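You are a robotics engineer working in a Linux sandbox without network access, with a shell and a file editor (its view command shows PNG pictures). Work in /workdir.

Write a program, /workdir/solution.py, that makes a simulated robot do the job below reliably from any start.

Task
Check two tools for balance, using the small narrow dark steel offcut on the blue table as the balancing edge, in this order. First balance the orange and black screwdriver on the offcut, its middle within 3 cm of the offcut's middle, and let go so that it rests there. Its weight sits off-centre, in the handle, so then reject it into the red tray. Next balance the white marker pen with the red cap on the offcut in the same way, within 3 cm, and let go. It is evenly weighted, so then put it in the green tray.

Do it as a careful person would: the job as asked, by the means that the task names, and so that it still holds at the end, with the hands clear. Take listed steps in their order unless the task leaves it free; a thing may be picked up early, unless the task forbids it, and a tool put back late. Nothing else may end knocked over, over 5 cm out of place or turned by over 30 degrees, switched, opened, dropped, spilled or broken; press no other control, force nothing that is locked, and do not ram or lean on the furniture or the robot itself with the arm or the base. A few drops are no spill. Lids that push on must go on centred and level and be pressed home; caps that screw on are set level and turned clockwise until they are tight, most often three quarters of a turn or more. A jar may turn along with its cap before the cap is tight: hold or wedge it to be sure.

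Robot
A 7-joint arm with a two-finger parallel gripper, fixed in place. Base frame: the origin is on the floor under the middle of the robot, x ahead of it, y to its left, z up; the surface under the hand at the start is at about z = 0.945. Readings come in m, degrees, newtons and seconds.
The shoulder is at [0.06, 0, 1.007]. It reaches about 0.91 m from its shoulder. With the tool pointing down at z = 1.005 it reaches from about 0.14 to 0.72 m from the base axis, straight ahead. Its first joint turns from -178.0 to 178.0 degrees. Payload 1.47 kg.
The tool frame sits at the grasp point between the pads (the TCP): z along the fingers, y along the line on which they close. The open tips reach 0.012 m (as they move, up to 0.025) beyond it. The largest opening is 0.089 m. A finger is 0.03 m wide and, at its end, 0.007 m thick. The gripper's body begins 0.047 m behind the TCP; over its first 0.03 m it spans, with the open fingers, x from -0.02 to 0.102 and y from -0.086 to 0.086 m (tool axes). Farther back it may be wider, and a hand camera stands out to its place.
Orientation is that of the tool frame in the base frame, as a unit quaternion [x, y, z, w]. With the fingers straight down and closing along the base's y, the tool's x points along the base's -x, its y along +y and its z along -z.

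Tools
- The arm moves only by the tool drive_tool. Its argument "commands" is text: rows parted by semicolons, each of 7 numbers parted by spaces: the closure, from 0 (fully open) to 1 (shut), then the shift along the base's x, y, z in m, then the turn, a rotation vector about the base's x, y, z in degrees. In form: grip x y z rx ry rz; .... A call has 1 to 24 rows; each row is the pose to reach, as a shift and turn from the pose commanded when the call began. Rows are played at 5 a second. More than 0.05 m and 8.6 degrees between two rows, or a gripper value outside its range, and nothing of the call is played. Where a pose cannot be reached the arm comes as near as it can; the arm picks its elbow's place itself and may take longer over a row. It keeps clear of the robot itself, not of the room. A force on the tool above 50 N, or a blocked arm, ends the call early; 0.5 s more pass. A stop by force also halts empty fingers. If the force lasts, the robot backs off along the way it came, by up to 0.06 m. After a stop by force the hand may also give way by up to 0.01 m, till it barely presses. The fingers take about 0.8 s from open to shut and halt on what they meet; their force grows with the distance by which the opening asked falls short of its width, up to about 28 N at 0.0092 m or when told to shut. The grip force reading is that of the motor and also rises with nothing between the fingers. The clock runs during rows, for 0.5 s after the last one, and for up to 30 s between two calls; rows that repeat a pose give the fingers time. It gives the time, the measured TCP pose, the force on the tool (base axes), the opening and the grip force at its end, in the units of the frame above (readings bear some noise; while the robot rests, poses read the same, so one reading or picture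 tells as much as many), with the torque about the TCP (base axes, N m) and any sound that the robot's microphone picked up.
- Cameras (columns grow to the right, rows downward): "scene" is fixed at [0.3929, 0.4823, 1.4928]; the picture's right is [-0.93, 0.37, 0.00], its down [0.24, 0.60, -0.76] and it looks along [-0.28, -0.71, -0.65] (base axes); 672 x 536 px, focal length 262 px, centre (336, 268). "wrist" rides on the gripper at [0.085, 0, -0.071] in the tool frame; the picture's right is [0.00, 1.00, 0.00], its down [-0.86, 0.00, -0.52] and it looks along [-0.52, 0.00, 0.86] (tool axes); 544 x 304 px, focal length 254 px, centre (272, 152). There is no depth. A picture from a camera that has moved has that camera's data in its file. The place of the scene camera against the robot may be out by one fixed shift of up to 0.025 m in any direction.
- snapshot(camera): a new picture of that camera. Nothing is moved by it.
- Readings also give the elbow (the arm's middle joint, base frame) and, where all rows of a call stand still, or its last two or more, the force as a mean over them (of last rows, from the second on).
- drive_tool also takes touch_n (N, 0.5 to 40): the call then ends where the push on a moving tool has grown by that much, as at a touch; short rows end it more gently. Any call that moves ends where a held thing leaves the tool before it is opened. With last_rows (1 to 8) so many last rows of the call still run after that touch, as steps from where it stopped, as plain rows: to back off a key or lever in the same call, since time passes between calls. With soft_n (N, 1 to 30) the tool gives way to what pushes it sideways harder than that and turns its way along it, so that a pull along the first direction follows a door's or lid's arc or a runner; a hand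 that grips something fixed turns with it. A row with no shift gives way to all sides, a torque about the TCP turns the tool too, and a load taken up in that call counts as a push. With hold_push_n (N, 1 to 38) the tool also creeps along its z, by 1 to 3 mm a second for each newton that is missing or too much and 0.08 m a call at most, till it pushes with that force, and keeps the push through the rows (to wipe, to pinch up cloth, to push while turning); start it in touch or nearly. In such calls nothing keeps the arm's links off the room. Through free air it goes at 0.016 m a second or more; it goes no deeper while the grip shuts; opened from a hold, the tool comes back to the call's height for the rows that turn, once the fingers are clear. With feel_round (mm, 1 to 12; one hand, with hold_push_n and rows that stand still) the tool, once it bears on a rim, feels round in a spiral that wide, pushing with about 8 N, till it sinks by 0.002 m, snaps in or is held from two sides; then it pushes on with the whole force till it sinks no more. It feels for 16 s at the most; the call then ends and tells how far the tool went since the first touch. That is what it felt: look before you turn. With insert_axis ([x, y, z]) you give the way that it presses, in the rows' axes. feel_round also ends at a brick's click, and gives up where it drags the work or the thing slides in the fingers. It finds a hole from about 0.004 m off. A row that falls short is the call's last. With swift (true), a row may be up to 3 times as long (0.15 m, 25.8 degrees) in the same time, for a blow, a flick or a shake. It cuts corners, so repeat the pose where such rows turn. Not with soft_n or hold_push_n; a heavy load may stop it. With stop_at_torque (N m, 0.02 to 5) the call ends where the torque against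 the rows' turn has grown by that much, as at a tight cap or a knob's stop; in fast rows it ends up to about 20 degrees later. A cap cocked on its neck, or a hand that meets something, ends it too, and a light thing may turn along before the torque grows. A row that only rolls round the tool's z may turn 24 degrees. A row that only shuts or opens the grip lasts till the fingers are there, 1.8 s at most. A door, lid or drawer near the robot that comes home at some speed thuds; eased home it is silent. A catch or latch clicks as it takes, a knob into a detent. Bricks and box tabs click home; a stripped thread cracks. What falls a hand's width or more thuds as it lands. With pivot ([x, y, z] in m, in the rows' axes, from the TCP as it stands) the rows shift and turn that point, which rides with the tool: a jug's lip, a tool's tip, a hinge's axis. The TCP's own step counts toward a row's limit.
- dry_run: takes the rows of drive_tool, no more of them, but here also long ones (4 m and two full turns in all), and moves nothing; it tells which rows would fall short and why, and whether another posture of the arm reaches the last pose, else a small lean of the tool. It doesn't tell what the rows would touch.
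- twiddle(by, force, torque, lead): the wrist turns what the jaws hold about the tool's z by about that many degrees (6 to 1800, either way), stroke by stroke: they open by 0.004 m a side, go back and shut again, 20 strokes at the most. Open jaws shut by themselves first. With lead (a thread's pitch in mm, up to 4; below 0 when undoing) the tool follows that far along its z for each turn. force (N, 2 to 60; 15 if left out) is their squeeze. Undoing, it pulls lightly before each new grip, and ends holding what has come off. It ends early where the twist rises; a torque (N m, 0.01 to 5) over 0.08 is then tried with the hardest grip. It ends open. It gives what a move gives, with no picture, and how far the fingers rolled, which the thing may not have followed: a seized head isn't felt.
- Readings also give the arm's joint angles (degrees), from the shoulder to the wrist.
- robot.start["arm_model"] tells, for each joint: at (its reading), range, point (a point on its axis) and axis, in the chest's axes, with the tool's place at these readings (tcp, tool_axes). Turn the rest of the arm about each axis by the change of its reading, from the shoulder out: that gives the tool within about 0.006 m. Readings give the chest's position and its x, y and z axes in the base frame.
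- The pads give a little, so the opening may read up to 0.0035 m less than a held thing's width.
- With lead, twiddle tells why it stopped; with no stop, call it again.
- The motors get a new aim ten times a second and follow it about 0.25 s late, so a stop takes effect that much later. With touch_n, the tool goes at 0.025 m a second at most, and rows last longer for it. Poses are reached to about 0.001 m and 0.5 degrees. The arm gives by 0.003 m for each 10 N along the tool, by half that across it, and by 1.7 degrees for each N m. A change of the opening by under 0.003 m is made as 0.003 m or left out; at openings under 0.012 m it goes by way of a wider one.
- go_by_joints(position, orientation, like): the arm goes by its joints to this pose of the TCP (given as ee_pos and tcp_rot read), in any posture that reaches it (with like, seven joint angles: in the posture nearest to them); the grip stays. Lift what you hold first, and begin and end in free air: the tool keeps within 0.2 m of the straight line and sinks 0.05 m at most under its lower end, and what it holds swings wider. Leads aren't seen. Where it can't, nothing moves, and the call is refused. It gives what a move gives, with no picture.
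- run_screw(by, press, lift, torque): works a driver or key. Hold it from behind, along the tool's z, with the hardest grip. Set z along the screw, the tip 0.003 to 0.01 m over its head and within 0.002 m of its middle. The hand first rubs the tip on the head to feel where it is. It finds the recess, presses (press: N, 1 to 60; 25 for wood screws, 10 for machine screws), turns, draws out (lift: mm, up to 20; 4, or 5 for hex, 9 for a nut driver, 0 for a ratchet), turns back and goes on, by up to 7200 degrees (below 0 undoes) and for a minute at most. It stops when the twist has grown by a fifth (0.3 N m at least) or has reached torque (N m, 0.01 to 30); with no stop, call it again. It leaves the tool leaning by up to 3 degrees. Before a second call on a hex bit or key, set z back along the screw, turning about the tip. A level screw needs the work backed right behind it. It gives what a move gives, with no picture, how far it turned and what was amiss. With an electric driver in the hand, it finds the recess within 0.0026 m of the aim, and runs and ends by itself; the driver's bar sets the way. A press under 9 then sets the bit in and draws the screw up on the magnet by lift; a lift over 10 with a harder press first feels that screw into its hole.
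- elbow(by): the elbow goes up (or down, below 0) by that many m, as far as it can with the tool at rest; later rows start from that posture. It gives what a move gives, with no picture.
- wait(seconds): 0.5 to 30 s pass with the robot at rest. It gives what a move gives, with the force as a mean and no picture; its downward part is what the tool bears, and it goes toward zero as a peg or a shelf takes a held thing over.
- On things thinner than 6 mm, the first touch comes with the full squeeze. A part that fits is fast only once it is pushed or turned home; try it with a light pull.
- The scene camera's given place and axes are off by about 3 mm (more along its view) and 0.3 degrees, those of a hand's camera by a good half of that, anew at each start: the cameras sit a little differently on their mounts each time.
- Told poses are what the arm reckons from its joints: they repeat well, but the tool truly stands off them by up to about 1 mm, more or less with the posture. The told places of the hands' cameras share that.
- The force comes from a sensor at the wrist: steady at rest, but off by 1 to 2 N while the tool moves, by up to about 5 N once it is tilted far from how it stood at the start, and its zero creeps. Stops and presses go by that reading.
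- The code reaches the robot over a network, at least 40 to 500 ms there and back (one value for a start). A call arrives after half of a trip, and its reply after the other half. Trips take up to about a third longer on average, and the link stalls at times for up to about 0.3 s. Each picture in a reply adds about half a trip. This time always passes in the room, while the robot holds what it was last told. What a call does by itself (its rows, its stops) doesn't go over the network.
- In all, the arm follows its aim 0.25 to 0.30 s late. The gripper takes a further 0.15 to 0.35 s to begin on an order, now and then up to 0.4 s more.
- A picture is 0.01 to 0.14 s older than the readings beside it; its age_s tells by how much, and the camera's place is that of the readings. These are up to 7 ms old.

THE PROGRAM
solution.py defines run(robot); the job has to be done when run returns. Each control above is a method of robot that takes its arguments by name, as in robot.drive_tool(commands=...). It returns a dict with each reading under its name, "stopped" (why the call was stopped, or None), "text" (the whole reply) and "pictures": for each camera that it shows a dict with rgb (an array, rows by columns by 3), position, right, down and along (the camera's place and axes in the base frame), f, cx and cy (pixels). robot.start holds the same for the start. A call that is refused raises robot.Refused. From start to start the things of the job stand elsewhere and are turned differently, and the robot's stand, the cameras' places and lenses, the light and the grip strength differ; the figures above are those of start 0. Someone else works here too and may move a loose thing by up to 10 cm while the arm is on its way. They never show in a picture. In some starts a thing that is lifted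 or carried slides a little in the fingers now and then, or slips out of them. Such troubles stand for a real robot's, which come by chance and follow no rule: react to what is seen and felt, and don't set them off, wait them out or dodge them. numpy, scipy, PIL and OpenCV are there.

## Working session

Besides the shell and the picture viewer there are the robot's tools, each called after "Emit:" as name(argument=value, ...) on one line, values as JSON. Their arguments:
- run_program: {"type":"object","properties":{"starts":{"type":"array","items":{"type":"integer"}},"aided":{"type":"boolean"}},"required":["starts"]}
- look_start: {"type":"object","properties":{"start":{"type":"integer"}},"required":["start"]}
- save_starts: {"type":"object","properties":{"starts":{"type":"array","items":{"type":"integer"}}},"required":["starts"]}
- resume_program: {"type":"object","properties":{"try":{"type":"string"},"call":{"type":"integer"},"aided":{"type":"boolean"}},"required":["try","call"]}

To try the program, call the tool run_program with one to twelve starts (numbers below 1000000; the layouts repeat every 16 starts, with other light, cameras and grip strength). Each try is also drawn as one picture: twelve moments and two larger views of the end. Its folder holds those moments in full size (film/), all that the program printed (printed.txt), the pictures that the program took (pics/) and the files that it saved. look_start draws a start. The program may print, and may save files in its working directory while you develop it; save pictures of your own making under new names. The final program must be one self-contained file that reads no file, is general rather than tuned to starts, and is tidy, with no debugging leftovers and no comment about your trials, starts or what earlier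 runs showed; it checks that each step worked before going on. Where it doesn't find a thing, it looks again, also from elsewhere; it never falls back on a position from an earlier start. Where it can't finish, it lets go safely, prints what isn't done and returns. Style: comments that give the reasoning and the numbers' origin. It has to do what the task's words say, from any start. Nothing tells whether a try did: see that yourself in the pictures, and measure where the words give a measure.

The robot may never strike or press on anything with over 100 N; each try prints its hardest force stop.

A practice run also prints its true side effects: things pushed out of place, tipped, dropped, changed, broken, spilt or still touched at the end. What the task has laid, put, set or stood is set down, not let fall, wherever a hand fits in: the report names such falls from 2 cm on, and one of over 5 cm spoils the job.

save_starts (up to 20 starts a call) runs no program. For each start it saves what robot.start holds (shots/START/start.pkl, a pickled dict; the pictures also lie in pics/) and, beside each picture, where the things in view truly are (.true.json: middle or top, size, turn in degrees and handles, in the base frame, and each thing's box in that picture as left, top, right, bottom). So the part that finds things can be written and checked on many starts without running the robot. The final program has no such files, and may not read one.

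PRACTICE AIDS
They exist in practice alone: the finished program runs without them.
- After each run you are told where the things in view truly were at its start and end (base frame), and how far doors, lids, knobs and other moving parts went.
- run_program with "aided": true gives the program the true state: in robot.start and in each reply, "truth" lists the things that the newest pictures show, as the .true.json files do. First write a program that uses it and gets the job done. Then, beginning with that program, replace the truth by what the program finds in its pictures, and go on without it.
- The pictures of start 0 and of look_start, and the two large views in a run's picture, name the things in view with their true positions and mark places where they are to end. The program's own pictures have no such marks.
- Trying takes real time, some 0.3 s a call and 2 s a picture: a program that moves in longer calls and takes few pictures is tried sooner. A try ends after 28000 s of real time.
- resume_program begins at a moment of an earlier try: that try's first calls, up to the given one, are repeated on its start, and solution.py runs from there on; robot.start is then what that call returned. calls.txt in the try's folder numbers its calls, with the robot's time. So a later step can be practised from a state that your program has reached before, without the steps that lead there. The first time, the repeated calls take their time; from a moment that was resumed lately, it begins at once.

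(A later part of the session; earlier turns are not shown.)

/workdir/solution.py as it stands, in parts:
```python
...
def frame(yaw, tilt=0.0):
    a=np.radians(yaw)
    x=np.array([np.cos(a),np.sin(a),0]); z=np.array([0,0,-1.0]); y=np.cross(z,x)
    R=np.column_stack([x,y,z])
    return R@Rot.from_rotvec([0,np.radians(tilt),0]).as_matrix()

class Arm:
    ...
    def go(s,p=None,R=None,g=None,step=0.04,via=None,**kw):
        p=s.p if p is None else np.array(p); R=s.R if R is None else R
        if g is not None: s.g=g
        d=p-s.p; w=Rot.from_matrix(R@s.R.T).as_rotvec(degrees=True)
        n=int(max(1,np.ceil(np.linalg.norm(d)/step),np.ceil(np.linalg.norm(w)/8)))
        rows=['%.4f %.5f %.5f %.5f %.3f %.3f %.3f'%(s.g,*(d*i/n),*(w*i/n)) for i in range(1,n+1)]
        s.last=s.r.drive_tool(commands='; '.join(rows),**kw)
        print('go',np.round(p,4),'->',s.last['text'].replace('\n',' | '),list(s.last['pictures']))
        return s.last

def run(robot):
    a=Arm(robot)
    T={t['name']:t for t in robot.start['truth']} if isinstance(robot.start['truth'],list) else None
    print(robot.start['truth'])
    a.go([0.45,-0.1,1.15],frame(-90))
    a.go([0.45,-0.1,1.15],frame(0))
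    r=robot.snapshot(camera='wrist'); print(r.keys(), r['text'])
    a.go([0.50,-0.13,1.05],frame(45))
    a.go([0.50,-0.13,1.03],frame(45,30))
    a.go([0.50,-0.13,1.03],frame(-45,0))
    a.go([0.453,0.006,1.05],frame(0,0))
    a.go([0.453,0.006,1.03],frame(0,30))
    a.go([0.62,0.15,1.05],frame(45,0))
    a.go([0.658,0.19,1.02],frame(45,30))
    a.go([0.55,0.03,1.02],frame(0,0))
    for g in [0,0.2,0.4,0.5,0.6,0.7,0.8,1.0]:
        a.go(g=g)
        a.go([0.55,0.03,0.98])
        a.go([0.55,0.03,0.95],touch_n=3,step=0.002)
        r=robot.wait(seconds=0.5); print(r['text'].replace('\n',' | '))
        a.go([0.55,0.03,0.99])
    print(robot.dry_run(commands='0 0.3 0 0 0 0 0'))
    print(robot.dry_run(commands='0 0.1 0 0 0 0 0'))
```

```bash
cd /workdir; ls runs/002_start0 runs/002_start0/pics | head -40; cut -c1-420 runs/002_start0/printed.txt | sed 's/| chest position.*//' | grep -v "^{'stopped': None, 'text': 'every"; head -20 runs/002_start0/calls.txt | cut -c1-200
```

```text
runs/002_start0:
calls.txt
film
film.png
pics
printed.txt
solution.py

runs/002_start0/pics:
000_scene.json
000_scene.png
000_wrist.json
000_wrist.png
004_wrist.json
004_wrist.png
[{'name': 'cross screwdriver', 'centre': [0.479, -0.154, 0.96], 'size': [0.204, 0.034, 0.031], 'yaw': -135.0, 'tilt': 0, 'foot_top_z': [0.945, 0.976], 'handles': [[0.519, -0.114, 0.96]]}, {'name': 'steel offcut', 'centre': [0.453, 0.006, 0.95], 'size': [0.086, 0.03, 0.01], 'yaw': -2.0, 'tilt': 0, 'foot_top_z': [0.945, 0.955]}, {'name': 'red scrap tray', 'centre': [0.246, -0.338, 0.975], 'size': [0.28, 0.22, 0.06], 'y
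go [ 0.45 -0.1   1.15] -> t: 3.2 | ee_pos: [0.4498, -0.0999, 1.1495] | tcp_rot: [-0.706, 0.708, -0.001, -0.002] | force: [0.2, 0.2, -0.4] | torque: [-0.02, 0.01, 0.01] | opening: 0.0887 | grasp_force: 0.0 | joint angles: [-4.8, -12.6, -8.0, 100.0, -1.9, 92.6, 77.6] | elbow: [0.046, -0.0061, 1.3038] | joints allow a turn about the tool's z of: [100.0, -260.0] 
go [ 0.45 -0.1   1.15] -> t: 6.2 | ee_pos: [0.4504, -0.1003, 1.1506] | tcp_rot: [1.0, 0.003, -0.003, 0.0] | force: [0.0, 0.2, 0.0] | torque: [-0.02, 0.0, 0.0] | opening: 0.0887 | grasp_force: 0.0 | joint angles: [3.7, -12.6, -15.2, 99.4, -3.3, 93.0, -11.7] | elbow: [0.0462, -0.0151, 1.3037] | joints allow a turn about the tool's z of: [190.0, -170.0] 
dict_keys(['stopped', 'text', 'taken', 'truth', 'pictures']) taken
go [ 0.5  -0.13  1.05] -> t: 8.3 | ee_pos: [0.5, -0.1303, 1.0498] | tcp_rot: [0.924, 0.382, 0.001, 0.0] | force: [-0.1, -0.1, 0.4] | torque: [0.01, -0.02, 0.0] | opening: 0.0887 | grasp_force: 0.2 | joint angles: [5.3, -4.4, -20.9, 107.9, -1.5, 76.2, -60.2] | elbow: [0.0881, -0.0158, 1.3031] | joints allow a turn about the tool's z of: [230.0, -110.0] 
go [ 0.5  -0.13  1.03] -> t: 9.7 | ee_pos: [0.4999, -0.1294, 1.0298] | tcp_rot: [0.893, 0.368, 0.238, -0.1] | force: [-0.1, 0.1, 0.0] | torque: [-0.05, 0.01, -0.03] | opening: 0.0887 | grasp_force: 0.0 | joint angles: [4.0, -13.2, -30.1, 124.7, 25.4, 59.2, -82.5] | elbow: [0.0391, -0.0279, 1.303] | joints allow a turn about the tool's z of: [260.0, -160.0] 
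go [ 0.5  -0.13  1.03] -> t: 12.7 | ee_pos: [0.4991, -0.1304, 1.0306] | tcp_rot: [0.924, -0.383, 0.0, 0.0] | force: [0.0, 0.0, 0.1] | torque: [0.0, -0.01, 0.0] | opening: 0.0887 | grasp_force: 0.1 | joint angles: [-7.3, -4.1, -8.9, 111.0, -0.7, 73.0, 28.9] | elbow: [0.089, -0.012, 1.303] | joints allow a turn about the tool's z of: [140.0, -200.0] 
go [0.453 0.006 1.05 ] -> t: 14.6 | ee_pos: [0.4533, 0.0057, 1.0494] | tcp_rot: [1.0, 0.002, -0.001, 0.0] | force: [-0.1, 0.2, 0.3] | torque: [-0.03, -0.02, 0.0] | opening: 0.0887 | grasp_force: 0.1 | joint angles: [3.0, -16.6, -1.8, 120.4, -0.5, 76.3, 1.2] | elbow: [0.027, -0.003, 1.3029] | joints allow a turn about the tool's z of: [180.0, -180.0] 
go [0.453 0.006 1.03 ] -> t: 16.2 | ee_pos: [0.4534, 0.0063, 1.0304] | tcp_rot: [0.965, -0.001, 0.26, -0.001] | force: [0.1, 0.1, 0.4] | torque: [-0.01, 0.04, -0.02] | opening: 0.0887 | grasp_force: 0.1 | joint angles: [4.1, -38.7, -2.8, 151.7, -4.1, 36.8, 4.2] | elbow: [-0.0821, -0.0131, 1.269] | joints allow a turn about the tool's z of: [200.0, -220.0] 
go [0.62 0.15 1.05] -> t: 18.2 | ee_pos: [0.6196, 0.1501, 1.0499] | tcp_rot: [0.924, 0.384, 0.0, 0.0] | force: [0.0, 0.1, 0.5] | torque: [-0.03, 0.0, 0.0] | opening: 0.0887 | grasp_force: 0.1 | joint angles: [16.2, 21.0, -1.5, 76.0, 0.5, 82.9, -30.4] | elbow: [0.208, 0.0421, 1.2622] | joints allow a turn about the tool's z of: [210.0, -150.0] 
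go [0.658 0.19  1.02 ] -> t: 19.7 | ee_pos: [0.6581, 0.1902, 1.0198] | tcp_rot: [0.893, 0.369, 0.24, -0.098] | force: [0.0, 0.1, 0.3] | torque: [-0.06, 0.02, -0.02] | opening: 0.0887 | grasp_force: 0.0 | joint angles: [11.3, 11.6, 2.8, 103.9, 22.4, 40.4, -45.0] | elbow: [0.167, 0.0239, 1.2841] | joints allow a turn about the tool's z of: [220.0, -130.0] 
go [0.55 0.03 1.02] -> t: 21.8 | ee_pos: [0.5497, 0.0291, 1.02] | tcp_rot: [1.0, -0.003, 0.0, -0.001] | force: [-0.1, 0.2, 0.0] | torque: [-0.04, 0.0, 0.01] | opening: 0.0887 | grasp_force: 0.1 | joint angles: [9.4, 2.4, -6.2, 105.4, 0.4, 72.2, 3.4] | elbow: [0.1239, 0.0049, 1.2981] | joints allow a turn about the tool's z of: [170.0, -170.0] 
go [0.5497 0.0291 1.02  ] -> t: 22.6 | ee_pos: [0.5501, 0.0295, 1.0201] | tcp_rot: [1.0, -0.001, 0.0, 0.0] | force: [0.1, 0.2, 0.1] | mean force: [0.02, 0.21, 0.15] | torque: [-0.03, 0.01, 0.01] | opening: 0.0887 | grasp_force: 0.0 | joint angles: [9.4, 2.5, -6.1, 105.2, 0.3, 72.3, 3.3] | elbow: [0.1251, 0.0051, 1.2971] | joints allow a turn about the tool's z of: [170.0, -170.0] 
go [0.55 0.03 0.98] -> t: 23.6 | ee_pos: [0.5503, 0.0309, 0.9803] | tcp_rot: [1.0, -0.001, 0.0, -0.001] | force: [-0.1, 0.2, 0.3] | torque: [-0.03, -0.02, 0.0] | opening: 0.0887 | grasp_force: 0.1 | joint angles: [9.4, 3.7, -6.0, 110.4, 0.5, 66.0, 3.4] | elbow: [0.1308, 0.006, 1.2959] | joints allow a turn about the tool's z of: [170.0, -170.0] 
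go [0.55 0.03 0.95] -> t: 27.1 | ee_pos: [0.5501, 0.0303, 0.9566] | tcp_rot: [1.0, -0.001, -0.001, 0.0] | force: [-0.3, 0.4, 0.7] | torque: [-0.07, 0.0, -0.01] | opening: 0.0887 | grasp_force: 0.4 | joint angles: [9.3, 4.7, -5.9, 113.2, 0.5, 62.3, 3.2] | elbow: [0.1362, 0.007, 1.2949] | joints allow a turn about the tool's z of: [170.0, -180.0] 
t: 28.2 | ee_pos: [0.5502, 0.0303, 0.9567] | tcp_rot: [1.0, -0.001, 0.0, 0.0] | force: [-0.2, 0.3, 0.4] | mean force: [-0.19, 0.32, 0.47] | torque: [-0.06, -0.01, 0.0] | opening: 0.0887 | grasp_force: 0.4 | joint angles: [9.3, 4.7, -6.0, 113.2, 0.6, 62.2, 3.2] | elbow: [0.1362, 0.007, 1.2949] 
go [0.55 0.03 0.99] -> t: 29.0 | ee_pos: [0.5496, 0.0291, 0.9898] | tcp_rot: [1.0, -0.001, 0.0, 0.0] | force: [0.1, -0.1, 0.0] | torque: [0.02, 0.0, 0.01] | opening: 0.0887 | grasp_force: 0.1 | joint angles: [9.2, 3.2, -5.9, 109.4, 0.4, 67.4, 3.2] | elbow: [0.128, 0.0061, 1.297] | joints allow a turn about the tool's z of: [170.0, -170.0] 
go [0.5496 0.0291 0.9898] -> t: 30.2 | ee_pos: [0.5495, 0.0292, 0.9901] | tcp_rot: [1.0, -0.001, 0.0, -0.001] | force: [0.0, 0.1, 0.2] | mean force: [-0.01, 0.13, 0.22] | torque: [-0.01, -0.01, 0.0] | opening: 0.0707 | grasp_force: 0.1 | joint angles: [9.2, 3.1, -5.9, 109.4, 0.4, 67.4, 3.2] | elbow: [0.128, 0.0061, 1.297] | joints allow a turn about the tool's z of: [170.0, -170.0] 
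go [0.55 0.03 0.98] -> t: 31.1 | ee_pos: [0.5502, 0.0304, 0.9802] | tcp_rot: [1.0, -0.001, 0.0, -0.001] | force: [-0.2, 0.1, 0.3] | torque: [-0.01, -0.02, 0.0] | opening: 0.0707 | grasp_force: 0.2 | joint angles: [9.2, 3.6, -5.8, 110.5, 0.5, 65.9, 3.3] | elbow: [0.1311, 0.0061, 1.2961] | joints allow a turn about the tool's z of: [170.0, -180.0] 
go [0.55 0.03 0.95] -> t: 33.9 | ee_pos: [0.5501, 0.0301, 0.963] | tcp_rot: [1.0, -0.001, 0.0, 0.0] | force: [-0.6, 0.2, 0.9] | torque: [-0.05, -0.02, -0.01] | opening: 0.0707 | grasp_force: 0.3 | joint angles: [9.2, 4.4, -5.8, 112.5, 0.5, 63.2, 3.3] | elbow: [0.1339, 0.007, 1.295] | joints allow a turn about the tool's z of: [170.0, -180.0] 
t: 35.0 | ee_pos: [0.5501, 0.0301, 0.9631] | tcp_rot: [1.0, -0.001, 0.0, 0.0] | force: [-0.4, 0.2, 0.5] | mean force: [-0.28, 0.18, 0.72] | torque: [-0.06, -0.01, -0.01] | opening: 0.0707 | grasp_force: 0.3 | joint angles: [9.1, 4.3, -5.8, 112.5, 0.5, 63.1, 3.3] | elbow: [0.1339, 0.007, 1.295] 
go [0.55 0.03 0.99] -> t: 35.9 | ee_pos: [0.5497, 0.0302, 0.9894] | tcp_rot: [1.0, -0.001, 0.0, 0.0] | force: [-0.2, 0.1, -0.2] | torque: [-0.02, -0.02, -0.01] | opening: 0.0707 | grasp_force: 0.1 | joint angles: [9.1, 3.2, -5.7, 109.5, 0.4, 67.4, 3.3] | elbow: [0.1291, 0.0059, 1.2971] | joints allow a turn about the tool's z of: [170.0, -170.0] 
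go [0.5497 0.0302 0.9894] -> t: 37.2 | ee_pos: [0.5501, 0.0305, 0.9902] | tcp_rot: [1.0, -0.001, 0.0, -0.001] | force: [-0.1, 0.2, 0.1] | mean force: [-0.07, 0.15, 0.07] | torque: [-0.03, -0.01, 0.0] | opening: 0.0527 | grasp_force: 0.0 | joint angles: [9.1, 3.2, -5.7, 109.4, 0.4, 67.4, 3.3] | elbow: [0.1291, 0.0059, 1.2971] | joints allow a turn about the tool's z of: [170.0, -170.0] 
go [0.55 0.03 0.98] -> t: 38.1 | ee_pos: [0.5499, 0.0292, 0.9797] | tcp_rot: [1.0, -0.001, 0.0, -0.001] | force: [-0.1, 0.0, 0.0] | torque: [0.01, -0.02, 0.0] | opening: 0.0527 | grasp_force: 0.0 | joint angles: [9.0, 3.6, -5.8, 110.7, 0.5, 65.8, 3.2] | elbow: [0.13, 0.006, 1.296] | joints allow a turn about the tool's z of: [170.0, -170.0] 
go [0.55 0.03 0.95] -> t: 40.3 | ee_pos: [0.55, 0.0297, 0.9669] | tcp_rot: [1.0, -0.001, 0.0, 0.0] | force: [-0.2, 0.2, 0.7] | torque: [-0.03, 0.02, 0.0] | opening: 0.0527 | grasp_force: 0.4 | joint angles: [9.0, 4.1, -5.7, 112.1, 0.5, 63.8, 3.2] | elbow: [0.1329, 0.0061, 1.2949] | joints allow a turn about the tool's z of: [170.0, -180.0] 
t: 41.5 | ee_pos: [0.55, 0.0296, 0.9669] | tcp_rot: [1.0, -0.001, 0.0, -0.001] | force: [-0.2, 0.0, 0.3] | mean force: [-0.07, 0.04, 0.41] | torque: [0.0, -0.01, 0.01] | opening: 0.0527 | grasp_force: 0.0 | joint angles: [9.0, 4.1, -5.7, 112.1, 0.5, 63.7, 3.2] | elbow: [0.1328, 0.0059, 1.2961] 
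go [0.55 0.03 0.99] -> t: 42.3 | ee_pos: [0.5494, 0.0304, 0.9895] | tcp_rot: [1.0, -0.001, 0.0, 0.0] | force: [0.0, 0.0, -0.1] | torque: [0.0, 0.0, 0.01] | opening: 0.0527 | grasp_force: 0.0 | joint angles: [9.0, 3.1, -5.6, 109.6, 0.4, 67.3, 3.4] | elbow: [0.128, 0.006, 1.2971] | joints allow a turn about the tool's z of: [170.0, -170.0] 
go [0.5494 0.0304 0.9895] -> t: 43.5 | ee_pos: [0.5494, 0.0302, 0.99] | tcp_rot: [1.0, -0.001, 0.001, 0.0] | force: [0.2, 0.0, 0.2] | mean force: [0.18, -0.04, 0.15] | torque: [0.01, 0.02, 0.01] | opening: 0.0439 | grasp_force: 0.0 | joint angles: [9.0, 3.1, -5.6, 109.6, 0.4, 67.3, 3.4] | elbow: [0.128, 0.006, 1.2971] | joints allow a turn about the tool's z of: [170.0, -170.0] 
go [0.55 0.03 0.98] -> t: 44.3 | ee_pos: [0.5502, 0.0302, 0.9798] | tcp_rot: [1.0, -0.001, 0.0, 0.0] | force: [0.2, 0.1, 0.2] | torque: [0.0, 0.04, 0.01] | opening: 0.0439 | grasp_force: 0.1 | joint angles: [9.0, 3.6, -5.6, 110.5, 0.4, 65.8, 3.3] | elbow: [0.1311, 0.006, 1.296] | joints allow a turn about the tool's z of: [170.0, -180.0] 
go [0.55 0.03 0.95] -> t: 46.7 | ee_pos: [0.5507, 0.0302, 0.9681] | tcp_rot: [1.0, -0.001, 0.0, 0.0] | force: [-0.1, 0.1, 0.6] | torque: [-0.03, 0.04, 0.0] | opening: 0.0439 | grasp_force: 0.5 | joint angles: [8.9, 4.2, -5.6, 111.8, 0.5, 64.0, 3.3] | elbow: [0.1341, 0.0058, 1.2951] | joints allow a turn about the tool's z of: [170.0, -180.0] 
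t: 47.8 | ee_pos: [0.5507, 0.0302, 0.9681] | tcp_rot: [1.0, -0.001, 0.001, 0.0] | force: [0.0, 0.2, 0.3] | mean force: [-0.06, 0.16, 0.38] | torque: [-0.04, 0.02, 0.01] | opening: 0.0439 | grasp_force: 0.1 | joint angles: [8.9, 4.2, -5.6, 111.8, 0.5, 63.9, 3.3] | elbow: [0.1331, 0.006, 1.295] 
go [0.55 0.03 0.99] -> t: 48.6 | ee_pos: [0.5492, 0.0292, 0.9893] | tcp_rot: [1.0, -0.001, 0.0, 0.0] | force: [0.2, 0.2, -0.1] | torque: [-0.02, 0.02, 0.0] | opening: 0.0439 | grasp_force: 0.0 | joint angles: [8.8, 3.1, -5.6, 109.6, 0.4, 67.3, 3.3] | elbow: [0.1278, 0.0049, 1.2971] | joints allow a turn about the tool's z of: [170.0, -170.0] 
go [0.5492 0.0292 0.9893] -> t: 49.8 | ee_pos: [0.5494, 0.0294, 0.9898] | tcp_rot: [1.0, -0.001, 0.001, 0.0] | force: [0.0, 0.1, 0.1] | mean force: [0.04, 0.03, 0.11] | torque: [-0.01, 0.01, 0.0] | opening: 0.036 | grasp_force: 0.1 | joint angles: [8.9, 3.1, -5.6, 109.6, 0.4, 67.3, 3.3] | elbow: [0.1278, 0.0049, 1.2971] | joints allow a turn about the tool's z of: [170.0, -170.0] 
go [0.55 0.03 0.98] -> t: 50.6 | ee_pos: [0.5503, 0.0304, 0.9802] | tcp_rot: [1.0, -0.001, 0.0, 0.0] | force: [0.0, 0.2, 0.1] | torque: [-0.03, -0.01, 0.01] | opening: 0.036 | grasp_force: 0.1 | joint angles: [8.9, 3.6, -5.5, 110.5, 0.4, 65.8, 3.4] | elbow: [0.1311, 0.0061, 1.2959] | joints allow a turn about the tool's z of: [170.0, -180.0] 
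go [0.55 0.03 0.95] -> t: 52.9 | ee_pos: [0.5504, 0.0302, 0.9691] | tcp_rot: [1.0, -0.001, 0.0, 0.0] | force: [-0.2, 0.0, 0.8] | torque: [-0.04, 0.02, 0.0] | opening: 0.036 | grasp_force: 0.2 | joint angles: [8.9, 4.1, -5.5, 111.8, 0.4, 64.1, 3.3] | elbow: [0.1331, 0.006, 1.296] | joints allow a turn about the tool's z of: [170.0, -180.0] 
t: 54.0 | ee_pos: [0.5504, 0.0304, 0.9691] | tcp_rot: [1.0, -0.001, 0.001, 0.0] | force: [0.0, 0.1, 0.3] | mean force: [0.06, 0.0, 0.49] | torque: [-0.03, 0.01, 0.0] | opening: 0.036 | grasp_force: 0.2 | joint angles: [8.9, 4.1, -5.4, 111.8, 0.5, 64.0, 3.3] | elbow: [0.1331, 0.006, 1.296] 
go [0.55 0.03 0.99] -> t: 54.9 | ee_pos: [0.5493, 0.0301, 0.99] | tcp_rot: [1.0, -0.001, 0.001, 0.0] | force: [0.2, 0.3, 0.0] | torque: [-0.04, 0.02, 0.0] | opening: 0.036 | grasp_force: 0.0 | joint angles: [8.8, 3.1, -5.4, 109.6, 0.4, 67.3, 3.4] | elbow: [0.128, 0.0051, 1.2971] | joints allow a turn about the tool's z of: [170.0, -170.0] 
go [0.5493 0.0301 0.99  ] -> t: 56.1 | ee_pos: [0.5495, 0.0304, 0.9904] | tcp_rot: [1.0, -0.001, 0.001, 0.0] | force: [-0.1, 0.2, -0.1] | mean force: [-0.1, 0.26, -0.03] | torque: [-0.03, -0.01, 0.0] | opening: 0.0268 | grasp_force: 0.0 | joint angles: [8.8, 3.1, -5.4, 109.5, 0.4, 67.3, 3.4] | elbow: [0.1279, 0.0061, 1.297] | joints allow a turn about the tool's z of: [170.0, -170.0] 
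go [0.55 0.03 0.98] -> t: 56.9 | ee_pos: [0.55, 0.0292, 0.9801] | tcp_rot: [1.0, -0.001, 0.001, -0.001] | force: [-0.1, 0.1, 0.1] | torque: [-0.02, -0.02, 0.01] | opening: 0.0268 | grasp_force: 0.1 | joint angles: [8.7, 3.5, -5.4, 110.7, 0.4, 65.7, 3.2] | elbow: [0.1301, 0.006, 1.2961] | joints allow a turn about the tool's z of: [170.0, -170.0] 
go [0.55 0.03 0.95] -> t: 59.1 | ee_pos: [0.5506, 0.0294, 0.9697] | tcp_rot: [1.0, -0.001, 0.0, 0.0] | force: [-0.2, 0.1, 0.7] | torque: [-0.02, 0.01, 0.0] | opening: 0.0268 | grasp_force: 0.1 | joint angles: [8.7, 4.1, -5.4, 111.7, 0.4, 64.2, 3.2] | elbow: [0.133, 0.0059, 1.2962] | joints allow a turn about the tool's z of: [170.0, -180.0] 
t: 60.2 | ee_pos: [0.5506, 0.0294, 0.9697] | tcp_rot: [1.0, -0.001, 0.001, 0.0] | force: [-0.1, 0.0, 0.4] | mean force: [-0.07, 0.01, 0.41] | torque: [-0.01, -0.01, 0.01] | opening: 0.0268 | grasp_force: 0.0 | joint angles: [8.7, 4.0, -5.4, 111.8, 0.5, 64.1, 3.2] | elbow: [0.133, 0.0059, 1.2962] 
go [0.55 0.03 0.99] -> t: 61.0 | ee_pos: [0.5496, 0.0308, 0.9894] | tcp_rot: [1.0, -0.001, 0.0, 0.0] | force: [-0.1, 0.2, 0.2] | torque: [-0.03, -0.02, 0.0] | opening: 0.0268 | grasp_force: 0.0 | joint angles: [8.7, 3.1, -5.3, 109.5, 0.3, 67.3, 3.4] | elbow: [0.128, 0.0061, 1.2971] | joints allow a turn about the tool's z of: [170.0, -170.0] 
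go [0.5496 0.0308 0.9894] -> t: 62.2 | ee_pos: [0.5498, 0.0306, 0.99] | tcp_rot: [1.0, -0.001, 0.001, 0.0] | force: [0.1, 0.0, 0.2] | mean force: [0.1, 0.15, 0.18] | torque: [0.0, 0.01, 0.01] | opening: 0.018 | grasp_force: 0.0 | joint angles: [8.7, 3.1, -5.3, 109.5, 0.3, 67.3, 3.4] | elbow: [0.128, 0.0061, 1.2971] | joints allow a turn about the tool's z of: [170.0, -170.0] 
go [0.55 0.03 0.98] -> t: 63.0 | ee_pos: [0.5499, 0.0296, 0.9798] | tcp_rot: [1.0, -0.001, 0.001, 0.0] | force: [0.0, 0.1, 0.2] | torque: [-0.01, 0.0, 0.01] | opening: 0.018 | grasp_force: 0.0 | joint angles: [8.6, 3.5, -5.3, 110.7, 0.4, 65.7, 3.3] | elbow: [0.1299, 0.0062, 1.2959] | joints allow a turn about the tool's z of: [170.0, -170.0] 
go [0.55 0.03 0.95] -> t: 65.0 | ee_pos: [0.5502, 0.0297, 0.9698] | tcp_rot: [1.0, -0.001, 0.0, 0.0] | force: [-0.1, 0.0, 0.8] | torque: [-0.03, 0.03, 0.01] | opening: 0.018 | grasp_force: 0.0 | joint angles: [8.6, 4.0, -5.3, 111.8, 0.4, 64.2, 3.2] | elbow: [0.1321, 0.0062, 1.296] | joints allow a turn about the tool's z of: [170.0, -180.0] 
t: 66.1 | ee_pos: [0.5502, 0.0297, 0.9699] | tcp_rot: [1.0, -0.001, 0.001, 0.0] | force: [-0.1, 0.1, 0.4] | mean force: [-0.08, 0.05, 0.53] | torque: [-0.03, 0.0, 0.01] | opening: 0.018 | grasp_force: 0.0 | joint angles: [8.6, 4.0, -5.3, 111.9, 0.4, 64.1, 3.2] | elbow: [0.1321, 0.0062, 1.296] 
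go [0.55 0.03 0.99] -> t: 66.9 | ee_pos: [0.5489, 0.0298, 0.9894] | tcp_rot: [1.0, -0.001, 0.001, 0.0] | force: [0.0, 0.1, 0.2] | torque: [-0.01, 0.0, 0.0] | opening: 0.018 | grasp_force: 0.0 | joint angles: [8.6, 3.0, -5.2, 109.8, 0.3, 67.2, 3.3] | elbow: [0.1271, 0.005, 1.297] | joints allow a turn about the tool's z of: [170.0, -170.0] 
go [0.5489 0.0298 0.9894] -> t: 68.1 | ee_pos: [0.5495, 0.0307, 0.9899] | tcp_rot: [1.0, -0.001, 0.001, 0.0] | force: [0.0, 0.0, 0.0] | mean force: [0.03, 0.14, 0.12] | torque: [-0.01, 0.01, 0.0] | opening: 0.0 | grasp_force: 22.3 | joint angles: [8.7, 3.1, -5.2, 109.6, 0.3, 67.2, 3.4] | elbow: [0.128, 0.0061, 1.297] | joints allow a turn about the tool's z of: [170.0, -170.0] 
go [0.55 0.03 0.98] -> t: 69.0 | ee_pos: [0.5498, 0.0296, 0.9802] | tcp_rot: [1.0, -0.001, 0.001, 0.0] | force: [-0.1, 0.1, 0.3] | torque: [-0.01, -0.02, 0.01] | opening: 0.0 | grasp_force: 22.2 | joint angles: [8.6, 3.5, -5.2, 110.7, 0.4, 65.8, 3.3] | elbow: [0.1301, 0.0058, 1.296] | joints allow a turn about the tool's z of: [170.0, -170.0] 
go [0.55 0.03 0.95] -> t: 71.2 | ee_pos: [0.5502, 0.0295, 0.9689] | tcp_rot: [1.0, -0.001, 0.001, 0.0] | force: [-0.3, 0.2, 0.8] | torque: [-0.02, 0.04, 0.0] | opening: 0.0 | grasp_force: 22.2 | joint angles: [8.5, 4.0, -5.2, 111.9, 0.4, 64.0, 3.2] | elbow: [0.1331, 0.0061, 1.2961] | joints allow a turn about the tool's z of: [170.0, -180.0] 
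t: 72.3 | ee_pos: [0.5503, 0.0295, 0.969] | tcp_rot: [1.0, -0.001, 0.001, 0.0] | force: [0.0, 0.2, 0.5] | mean force: [-0.18, 0.21, 0.55] | torque: [-0.02, 0.02, 0.01] | opening: 0.0 | grasp_force: 22.3 | joint angles: [8.5, 4.0, -5.2, 112.0, 0.4, 64.0, 3.2] | elbow: [0.1322, 0.0059, 1.2959] 
go [0.55 0.03 0.99] -> t: 73.3 | ee_pos: [0.5496, 0.0304, 0.9894] | tcp_rot: [1.0, -0.001, 0.001, 0.0] | force: [0.1, 0.0, 0.1] | torque: [0.0, 0.03, 0.01] | opening: 0.0 | grasp_force: 21.8 | joint angles: [8.5, 3.1, -5.1, 109.6, 0.3, 67.2, 3.4] | elbow: [0.128, 0.0051, 1.2972] | joints allow a turn about the tool's z of: [170.0, -170.0] 
{'stopped': None, 'text': 'would fall short: row 1 (row 1: the arm is stretched; short by 0.108 m and 0.0 degrees; no clear posture reaches the last pose from here)', 'would fall short': 'row 1 (row 1: the arm is stretched; short by 0.108 m and 0.0 degrees; no clear posture reaches the last pose from here)', 'truth': [{'name': 'cross screwdriver', 'centre': [0.479, -0.154, 0.96], 'size': [0.204, 0.034, 0.031], 'yaw':
1 3.2 s drive_tool
2 6.2 s drive_tool
3 6.3 s snapshot
4 8.3 s drive_tool
5 9.7 s drive_tool
6 12.7 s drive_tool
7 14.6 s drive_tool
8 16.2 s drive_tool
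9 18.2 s drive_tool
10 19.7 s drive_tool
11 21.8 s drive_tool
12 22.6 s drive_tool
13 23.6 s drive_tool
14 27.1 s drive_tool
15 28.2 s wait
16 29.0 s drive_tool
17 30.2 s drive_tool
18 31.1 s drive_tool
19 33.9 s drive_tool
20 35.0 s wait
```

View /workdir/runs/002_start0/film.png

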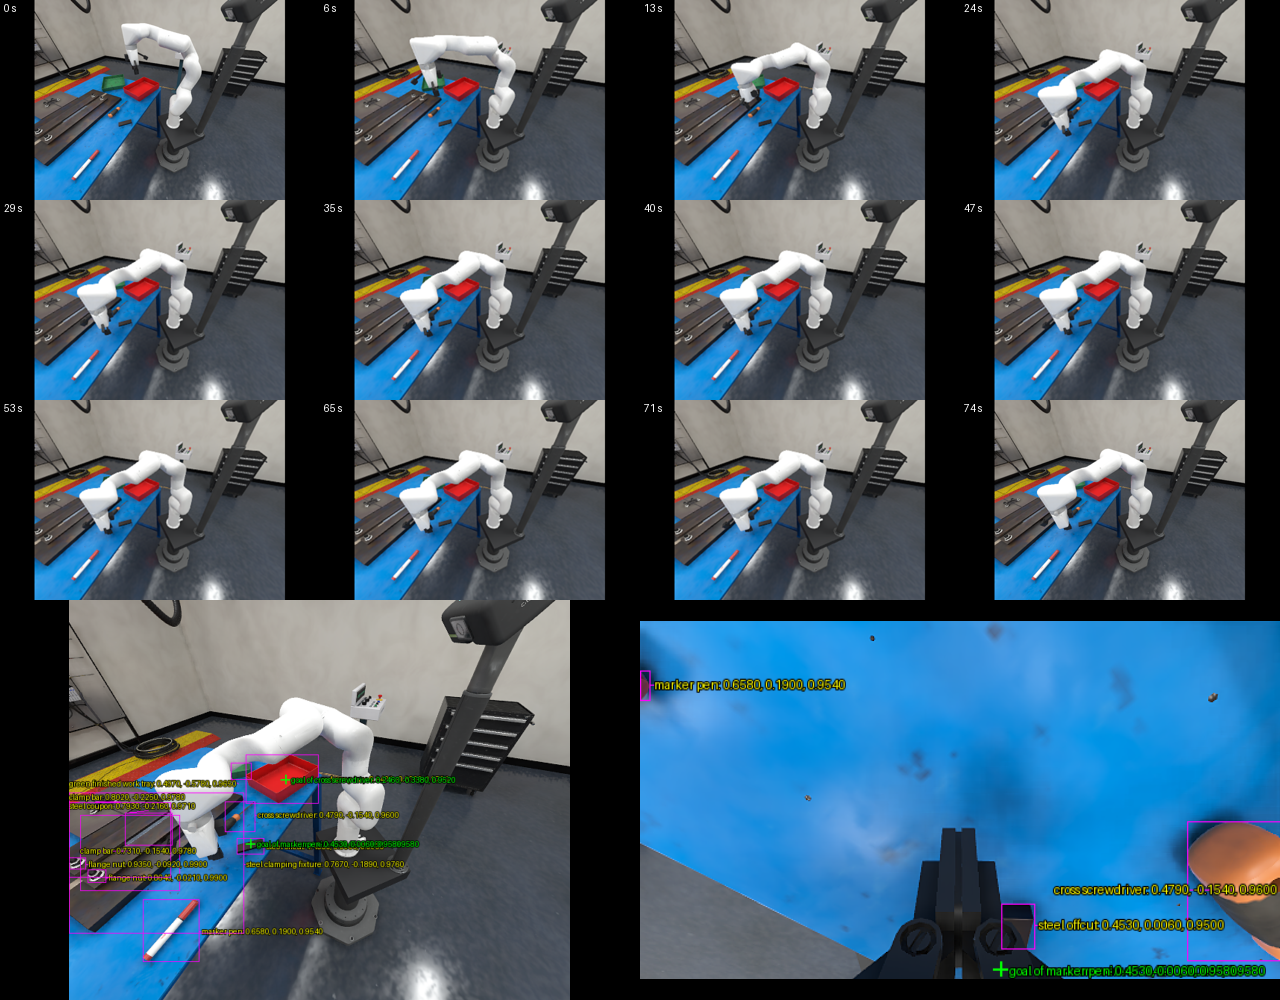

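```bash
cd /workdir; python3 - <<'EOF'
s=open('solution.py').read()
head=s[:s.index('def run')].replace("print('go',np.round(p,4),'->',s.last['text'].replace('\\n',' | '),list(s.last['pictures']))","")
open('dev/head.py','w').write(head)
open('solution.py','w').write(head+'''
def run(robot):
    a=Arm(robot)
    def snap(): robot.snapshot(camera='wrist')
    a.go([0.45,-0.1,1.15],frame(-90))
    a.go([0.45,-0.1,1.15],frame(0)); snap()
    a.go([0.50,-0.13,1.03],frame(45)); snap()
    a.go([0.47,-0.16,1.04],frame(45,30)); snap()
    a.go([0.48,-0.15,1.04],frame(-45,0)); snap()
    a.go([0.52,-0.115,1.0],frame(-45,0)); snap()
    a.go([0.453,0.006,1.05],frame(0,0)); snap()
    a.go([0.453,0.006,1.0],frame(0,0)); snap()
    a.go([0.453,0.006,1.03],frame(0,30)); snap()
    a.go([0.62,0.15,1.03],frame(45,0)); snap()
    a.go([0.658,0.19,1.02],frame(45,30)); snap()
    a.go([0.658,0.19,1.0],frame(-45,0)); snap()
    a.go([0.55,0.0,1.2],frame(-45,30)); snap()
''')
EOF
```

```text
(no output)
```

Emit:
run_program(starts=[0], aided=true)

```text
start 0: the program ran to its end; ended at 29 s after 25 calls; force stops 0; side effects: none; picture: runs/003_start0/film.png
truly, at the start (base frame, m): cross screwdriver middle [0.479, -0.154, 0.96], turned -135.0 degrees; steel offcut middle [0.453, 0.006, 0.95], turned -2.0 degrees; red scrap tray middle [0.246, -0.338, 0.975], turned 29.0 degrees; marker pen middle [0.658, 0.19, 0.954], turned -135.0 degrees; green finished work tray middle [0.497, -0.578, 0.965], turned -92.0 degrees; flange nut middle [0.598, -0.287, 0.99], turned -135.0 degrees; flange nut middle [0.669, -0.358, 0.99], turned -135.0 degrees
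truly, at the end (base frame, m): cross screwdriver middle [0.479, -0.154, 0.96], turned -135.0 degrees; steel offcut middle [0.453, 0.006, 0.95], turned -2.0 degrees; red scrap tray middle [0.246, -0.338, 0.975], turned 29.0 degrees; marker pen middle [0.658, 0.19, 0.954], turned -135.0 degrees; green finished work tray middle [0.497, -0.578, 0.965], turned -92.0 degrees; clamp bar middle [0.731, -0.154, 0.978], turned -135.0 degrees; flange nut middle [0.598, -0.287, 0.99], turned -135.0 degrees; steel clamping fixture middle [0.767, -0.189, 0.976], turned -135.0 degrees; flange nut middle [0.864, -0.021, 0.99], turned -135.0 degrees; steel coupon middle [0.793, -0.216, 0.971], turned -135.0 degrees; clamp bar middle [0.802, -0.225, 0.978], turned -135.0 degrees; flange nut middle [0.669, -0.358, 0.99], turned -135.0 degrees; flange nut middle [0.935, -0.092, 0.99], turned -135.0 degrees
```

```bash
cd /workdir; cat > dev/mont.py <<'EOF'
import sys,glob
from PIL import Image, ImageDraw
def mont(files,out,cols=3,scale=1.0):
    ims=[Image.open(f).convert('RGB') for f in files]
    w=int(max(i.width for i in ims)*scale); h=int(max(i.height for i in ims)*scale)
    M=Image.new('RGB',(w*cols,h*((len(ims)+cols-1)//cols)))
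    for k,(i,f) in enumerate(zip(ims,files)):
        i=i.resize((int(i.width*scale),int(i.height*scale)),Image.LANCZOS)
        ImageDraw.Draw(i).text((3,3),f.split('/')[-1],fill=(255,255,0))
        M.paste(i,(w*(k%cols),h*(k//cols)))
    M.save(out)
if __name__=='__main__':
    mont(sys.argv[4:],sys.argv[1],int(sys.argv[2]),float(sys.argv[3]))
EOF
python3 dev/mont.py pics/m.png 3 1.2 $(ls runs/003_start0/pics/*wrist.png | tail -n +2); ls runs/003_start0/pics/
```

```text
000_scene.json
000_scene.png
000_wrist.json
000_wrist.png
004_wrist.json
004_wrist.png
006_wrist.json
006_wrist.png
008_wrist.json
008_wrist.png
011_wrist.json
011_wrist.png
013_wrist.json
013_wrist.png
015_wrist.json
015_wrist.png
017_wrist.json
017_wrist.png
020_wrist.json
020_wrist.png
022_wrist.json
022_wrist.png
024_wrist.json
024_wrist.png
027_wrist.json
027_wrist.png
029_wrist.json
029_wrist.png
```

View /workdir/pics/m.png

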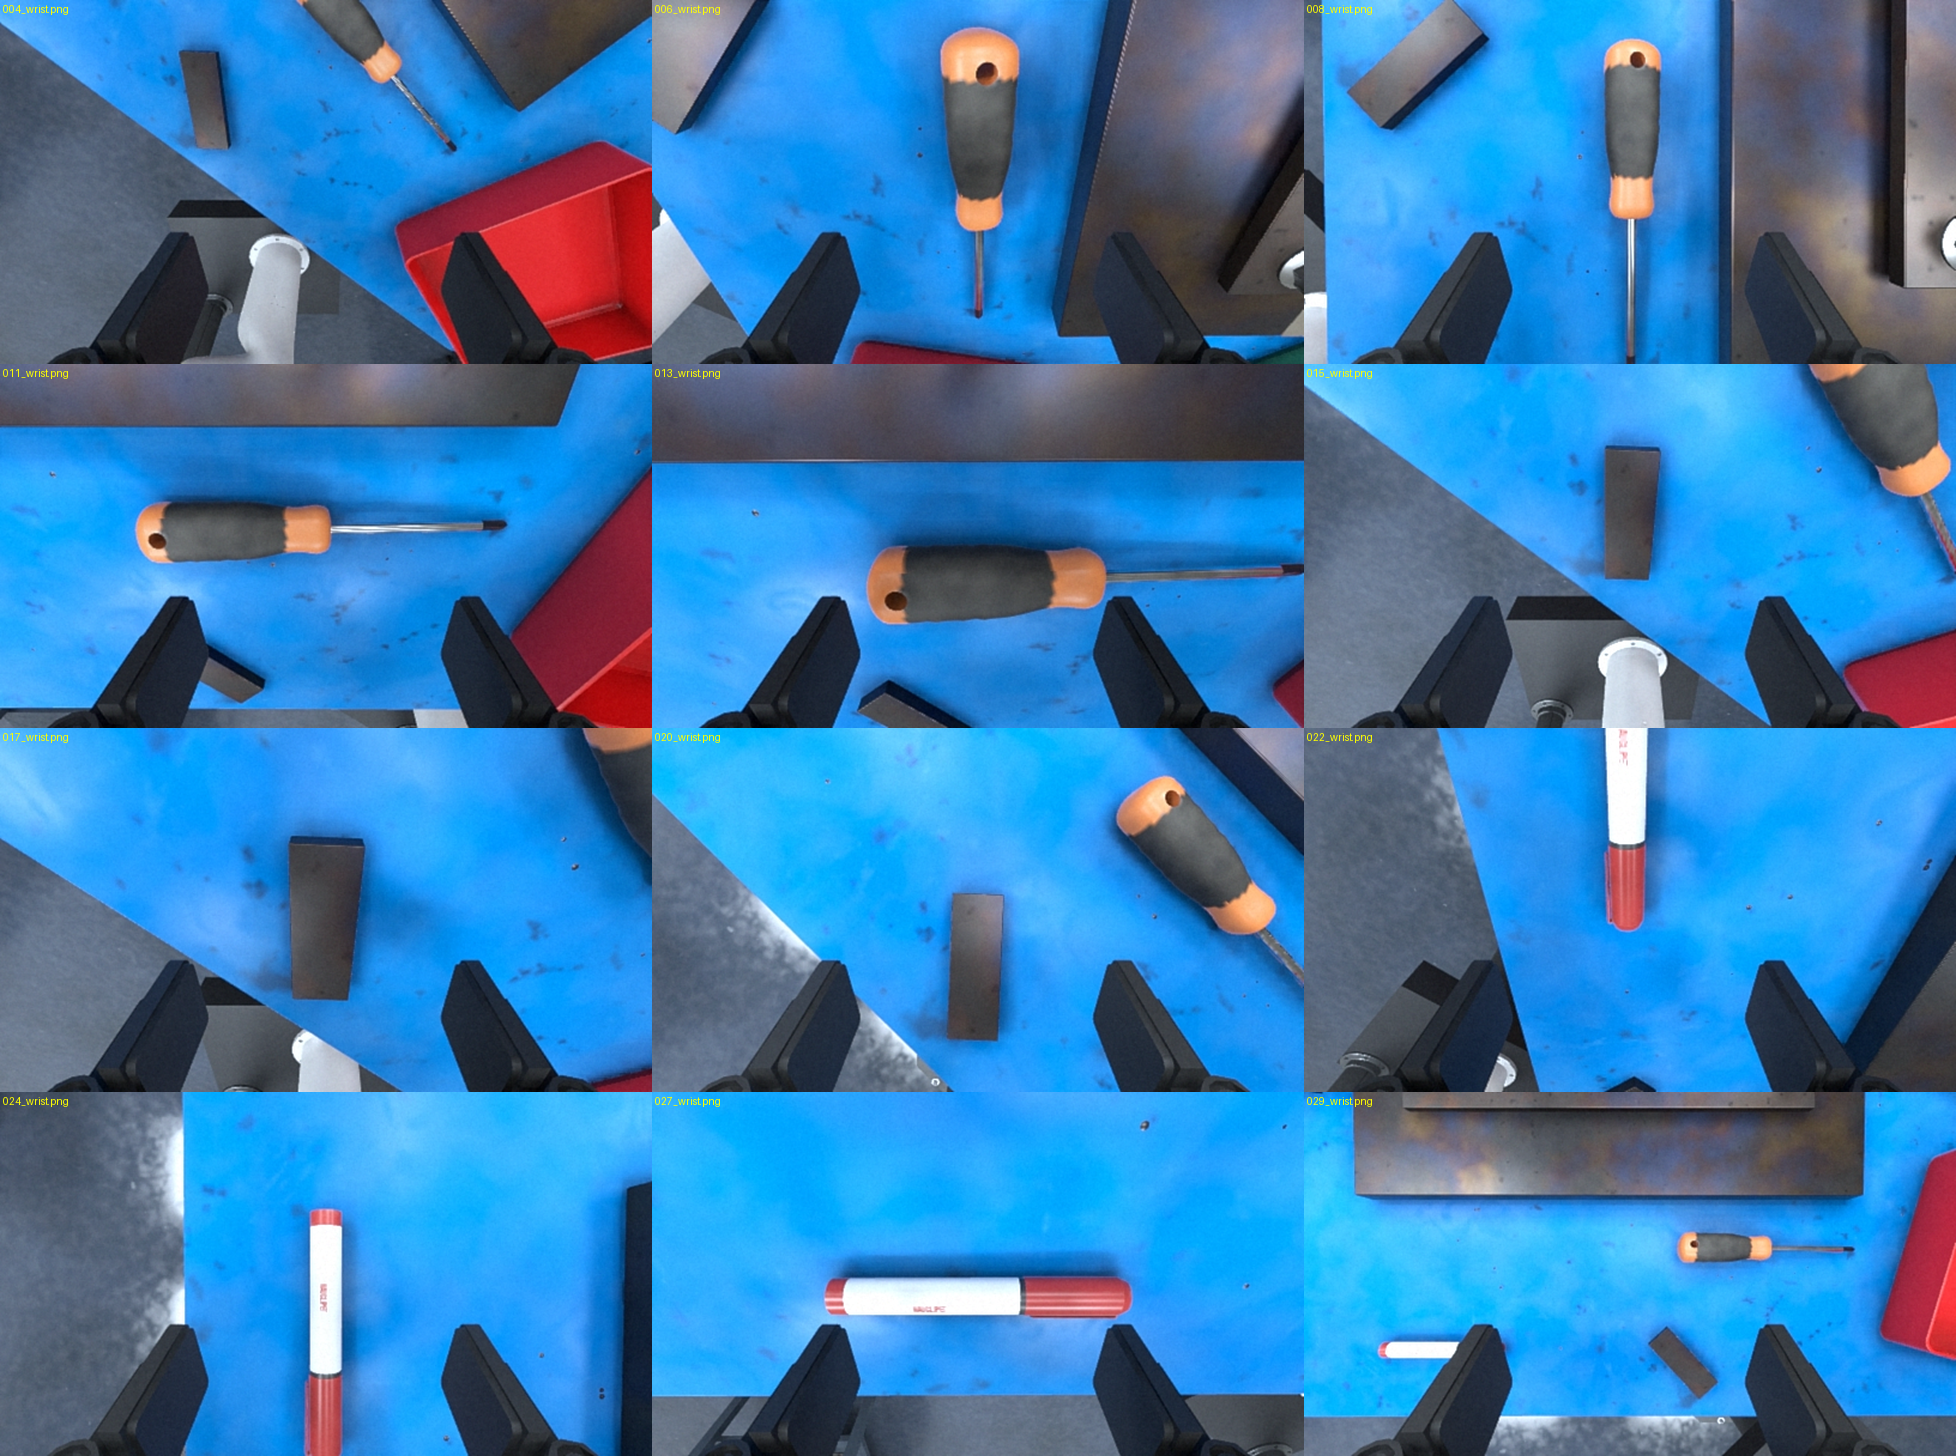

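```bash
cd /workdir; cat > dev/util.py <<'EOF'
import json, numpy as np, cv2
from PIL import Image
def load(f):
    p=json.load(open(f.replace('.png','.json')))
    p={k:(np.array(v) if isinstance(v,list) else v) for k,v in p.items()}
    p['rgb']=np.array(Image.open(f).convert('RGB'))
    return p
def proj(p,X):
    d=X-p['position']; z=d@p['along']
    return p['cx']+p['f']*(d@p['right'])/z, p['cy']+p['f']*(d@p['down'])/z
def rect(p,c,yaw,L,W,res):
    a=np.radians(yaw); u=np.array([np.cos(a),np.sin(a),0]); v=np.array([np.sin(a),-np.cos(a),0])
    s=np.arange(-L/2,L/2,res)+res/2; t=np.arange(-W/2,W/2,res)+res/2
    X=np.array(c)+s[None,:,None]*u+t[:,None,None]*v
    x,y=proj(p,X)
    return cv2.remap(p['rgb'],(x-.5).astype('f4'),(y-.5).astype('f4'),cv2.INTER_CUBIC)
EOF
python3 - <<'EOF'
import sys; sys.path.insert(0,'dev')
from util import *
out=[]
def grid(im):
    im=im.copy()
    for k in range(0,im.shape[1],60): im[:8,k]=255; im[-8:,k]=255
    im[:,im.shape[1]//2]=(255,255,0)
    for k in range(0,im.shape[0],30): im[k,::6]=255
    return im
for n in ['006','008','011','013','029']:
    out.append(grid(rect(load(f'runs/003_start0/pics/{n}_wrist.png'),[0.479,-0.154,0.96],-135,0.24,0.05,1/6000)))
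for n in ['024','027']:
    out.append(grid(rect(load(f'runs/003_start0/pics/{n}_wrist.png'),[0.658,0.19,0.954],-135,0.24,0.03,1/6000)))
Image.fromarray(np.vstack([o[:,:1440] for o in out])).save('pics/m.png')
EOF
```

```text
(no output)
```

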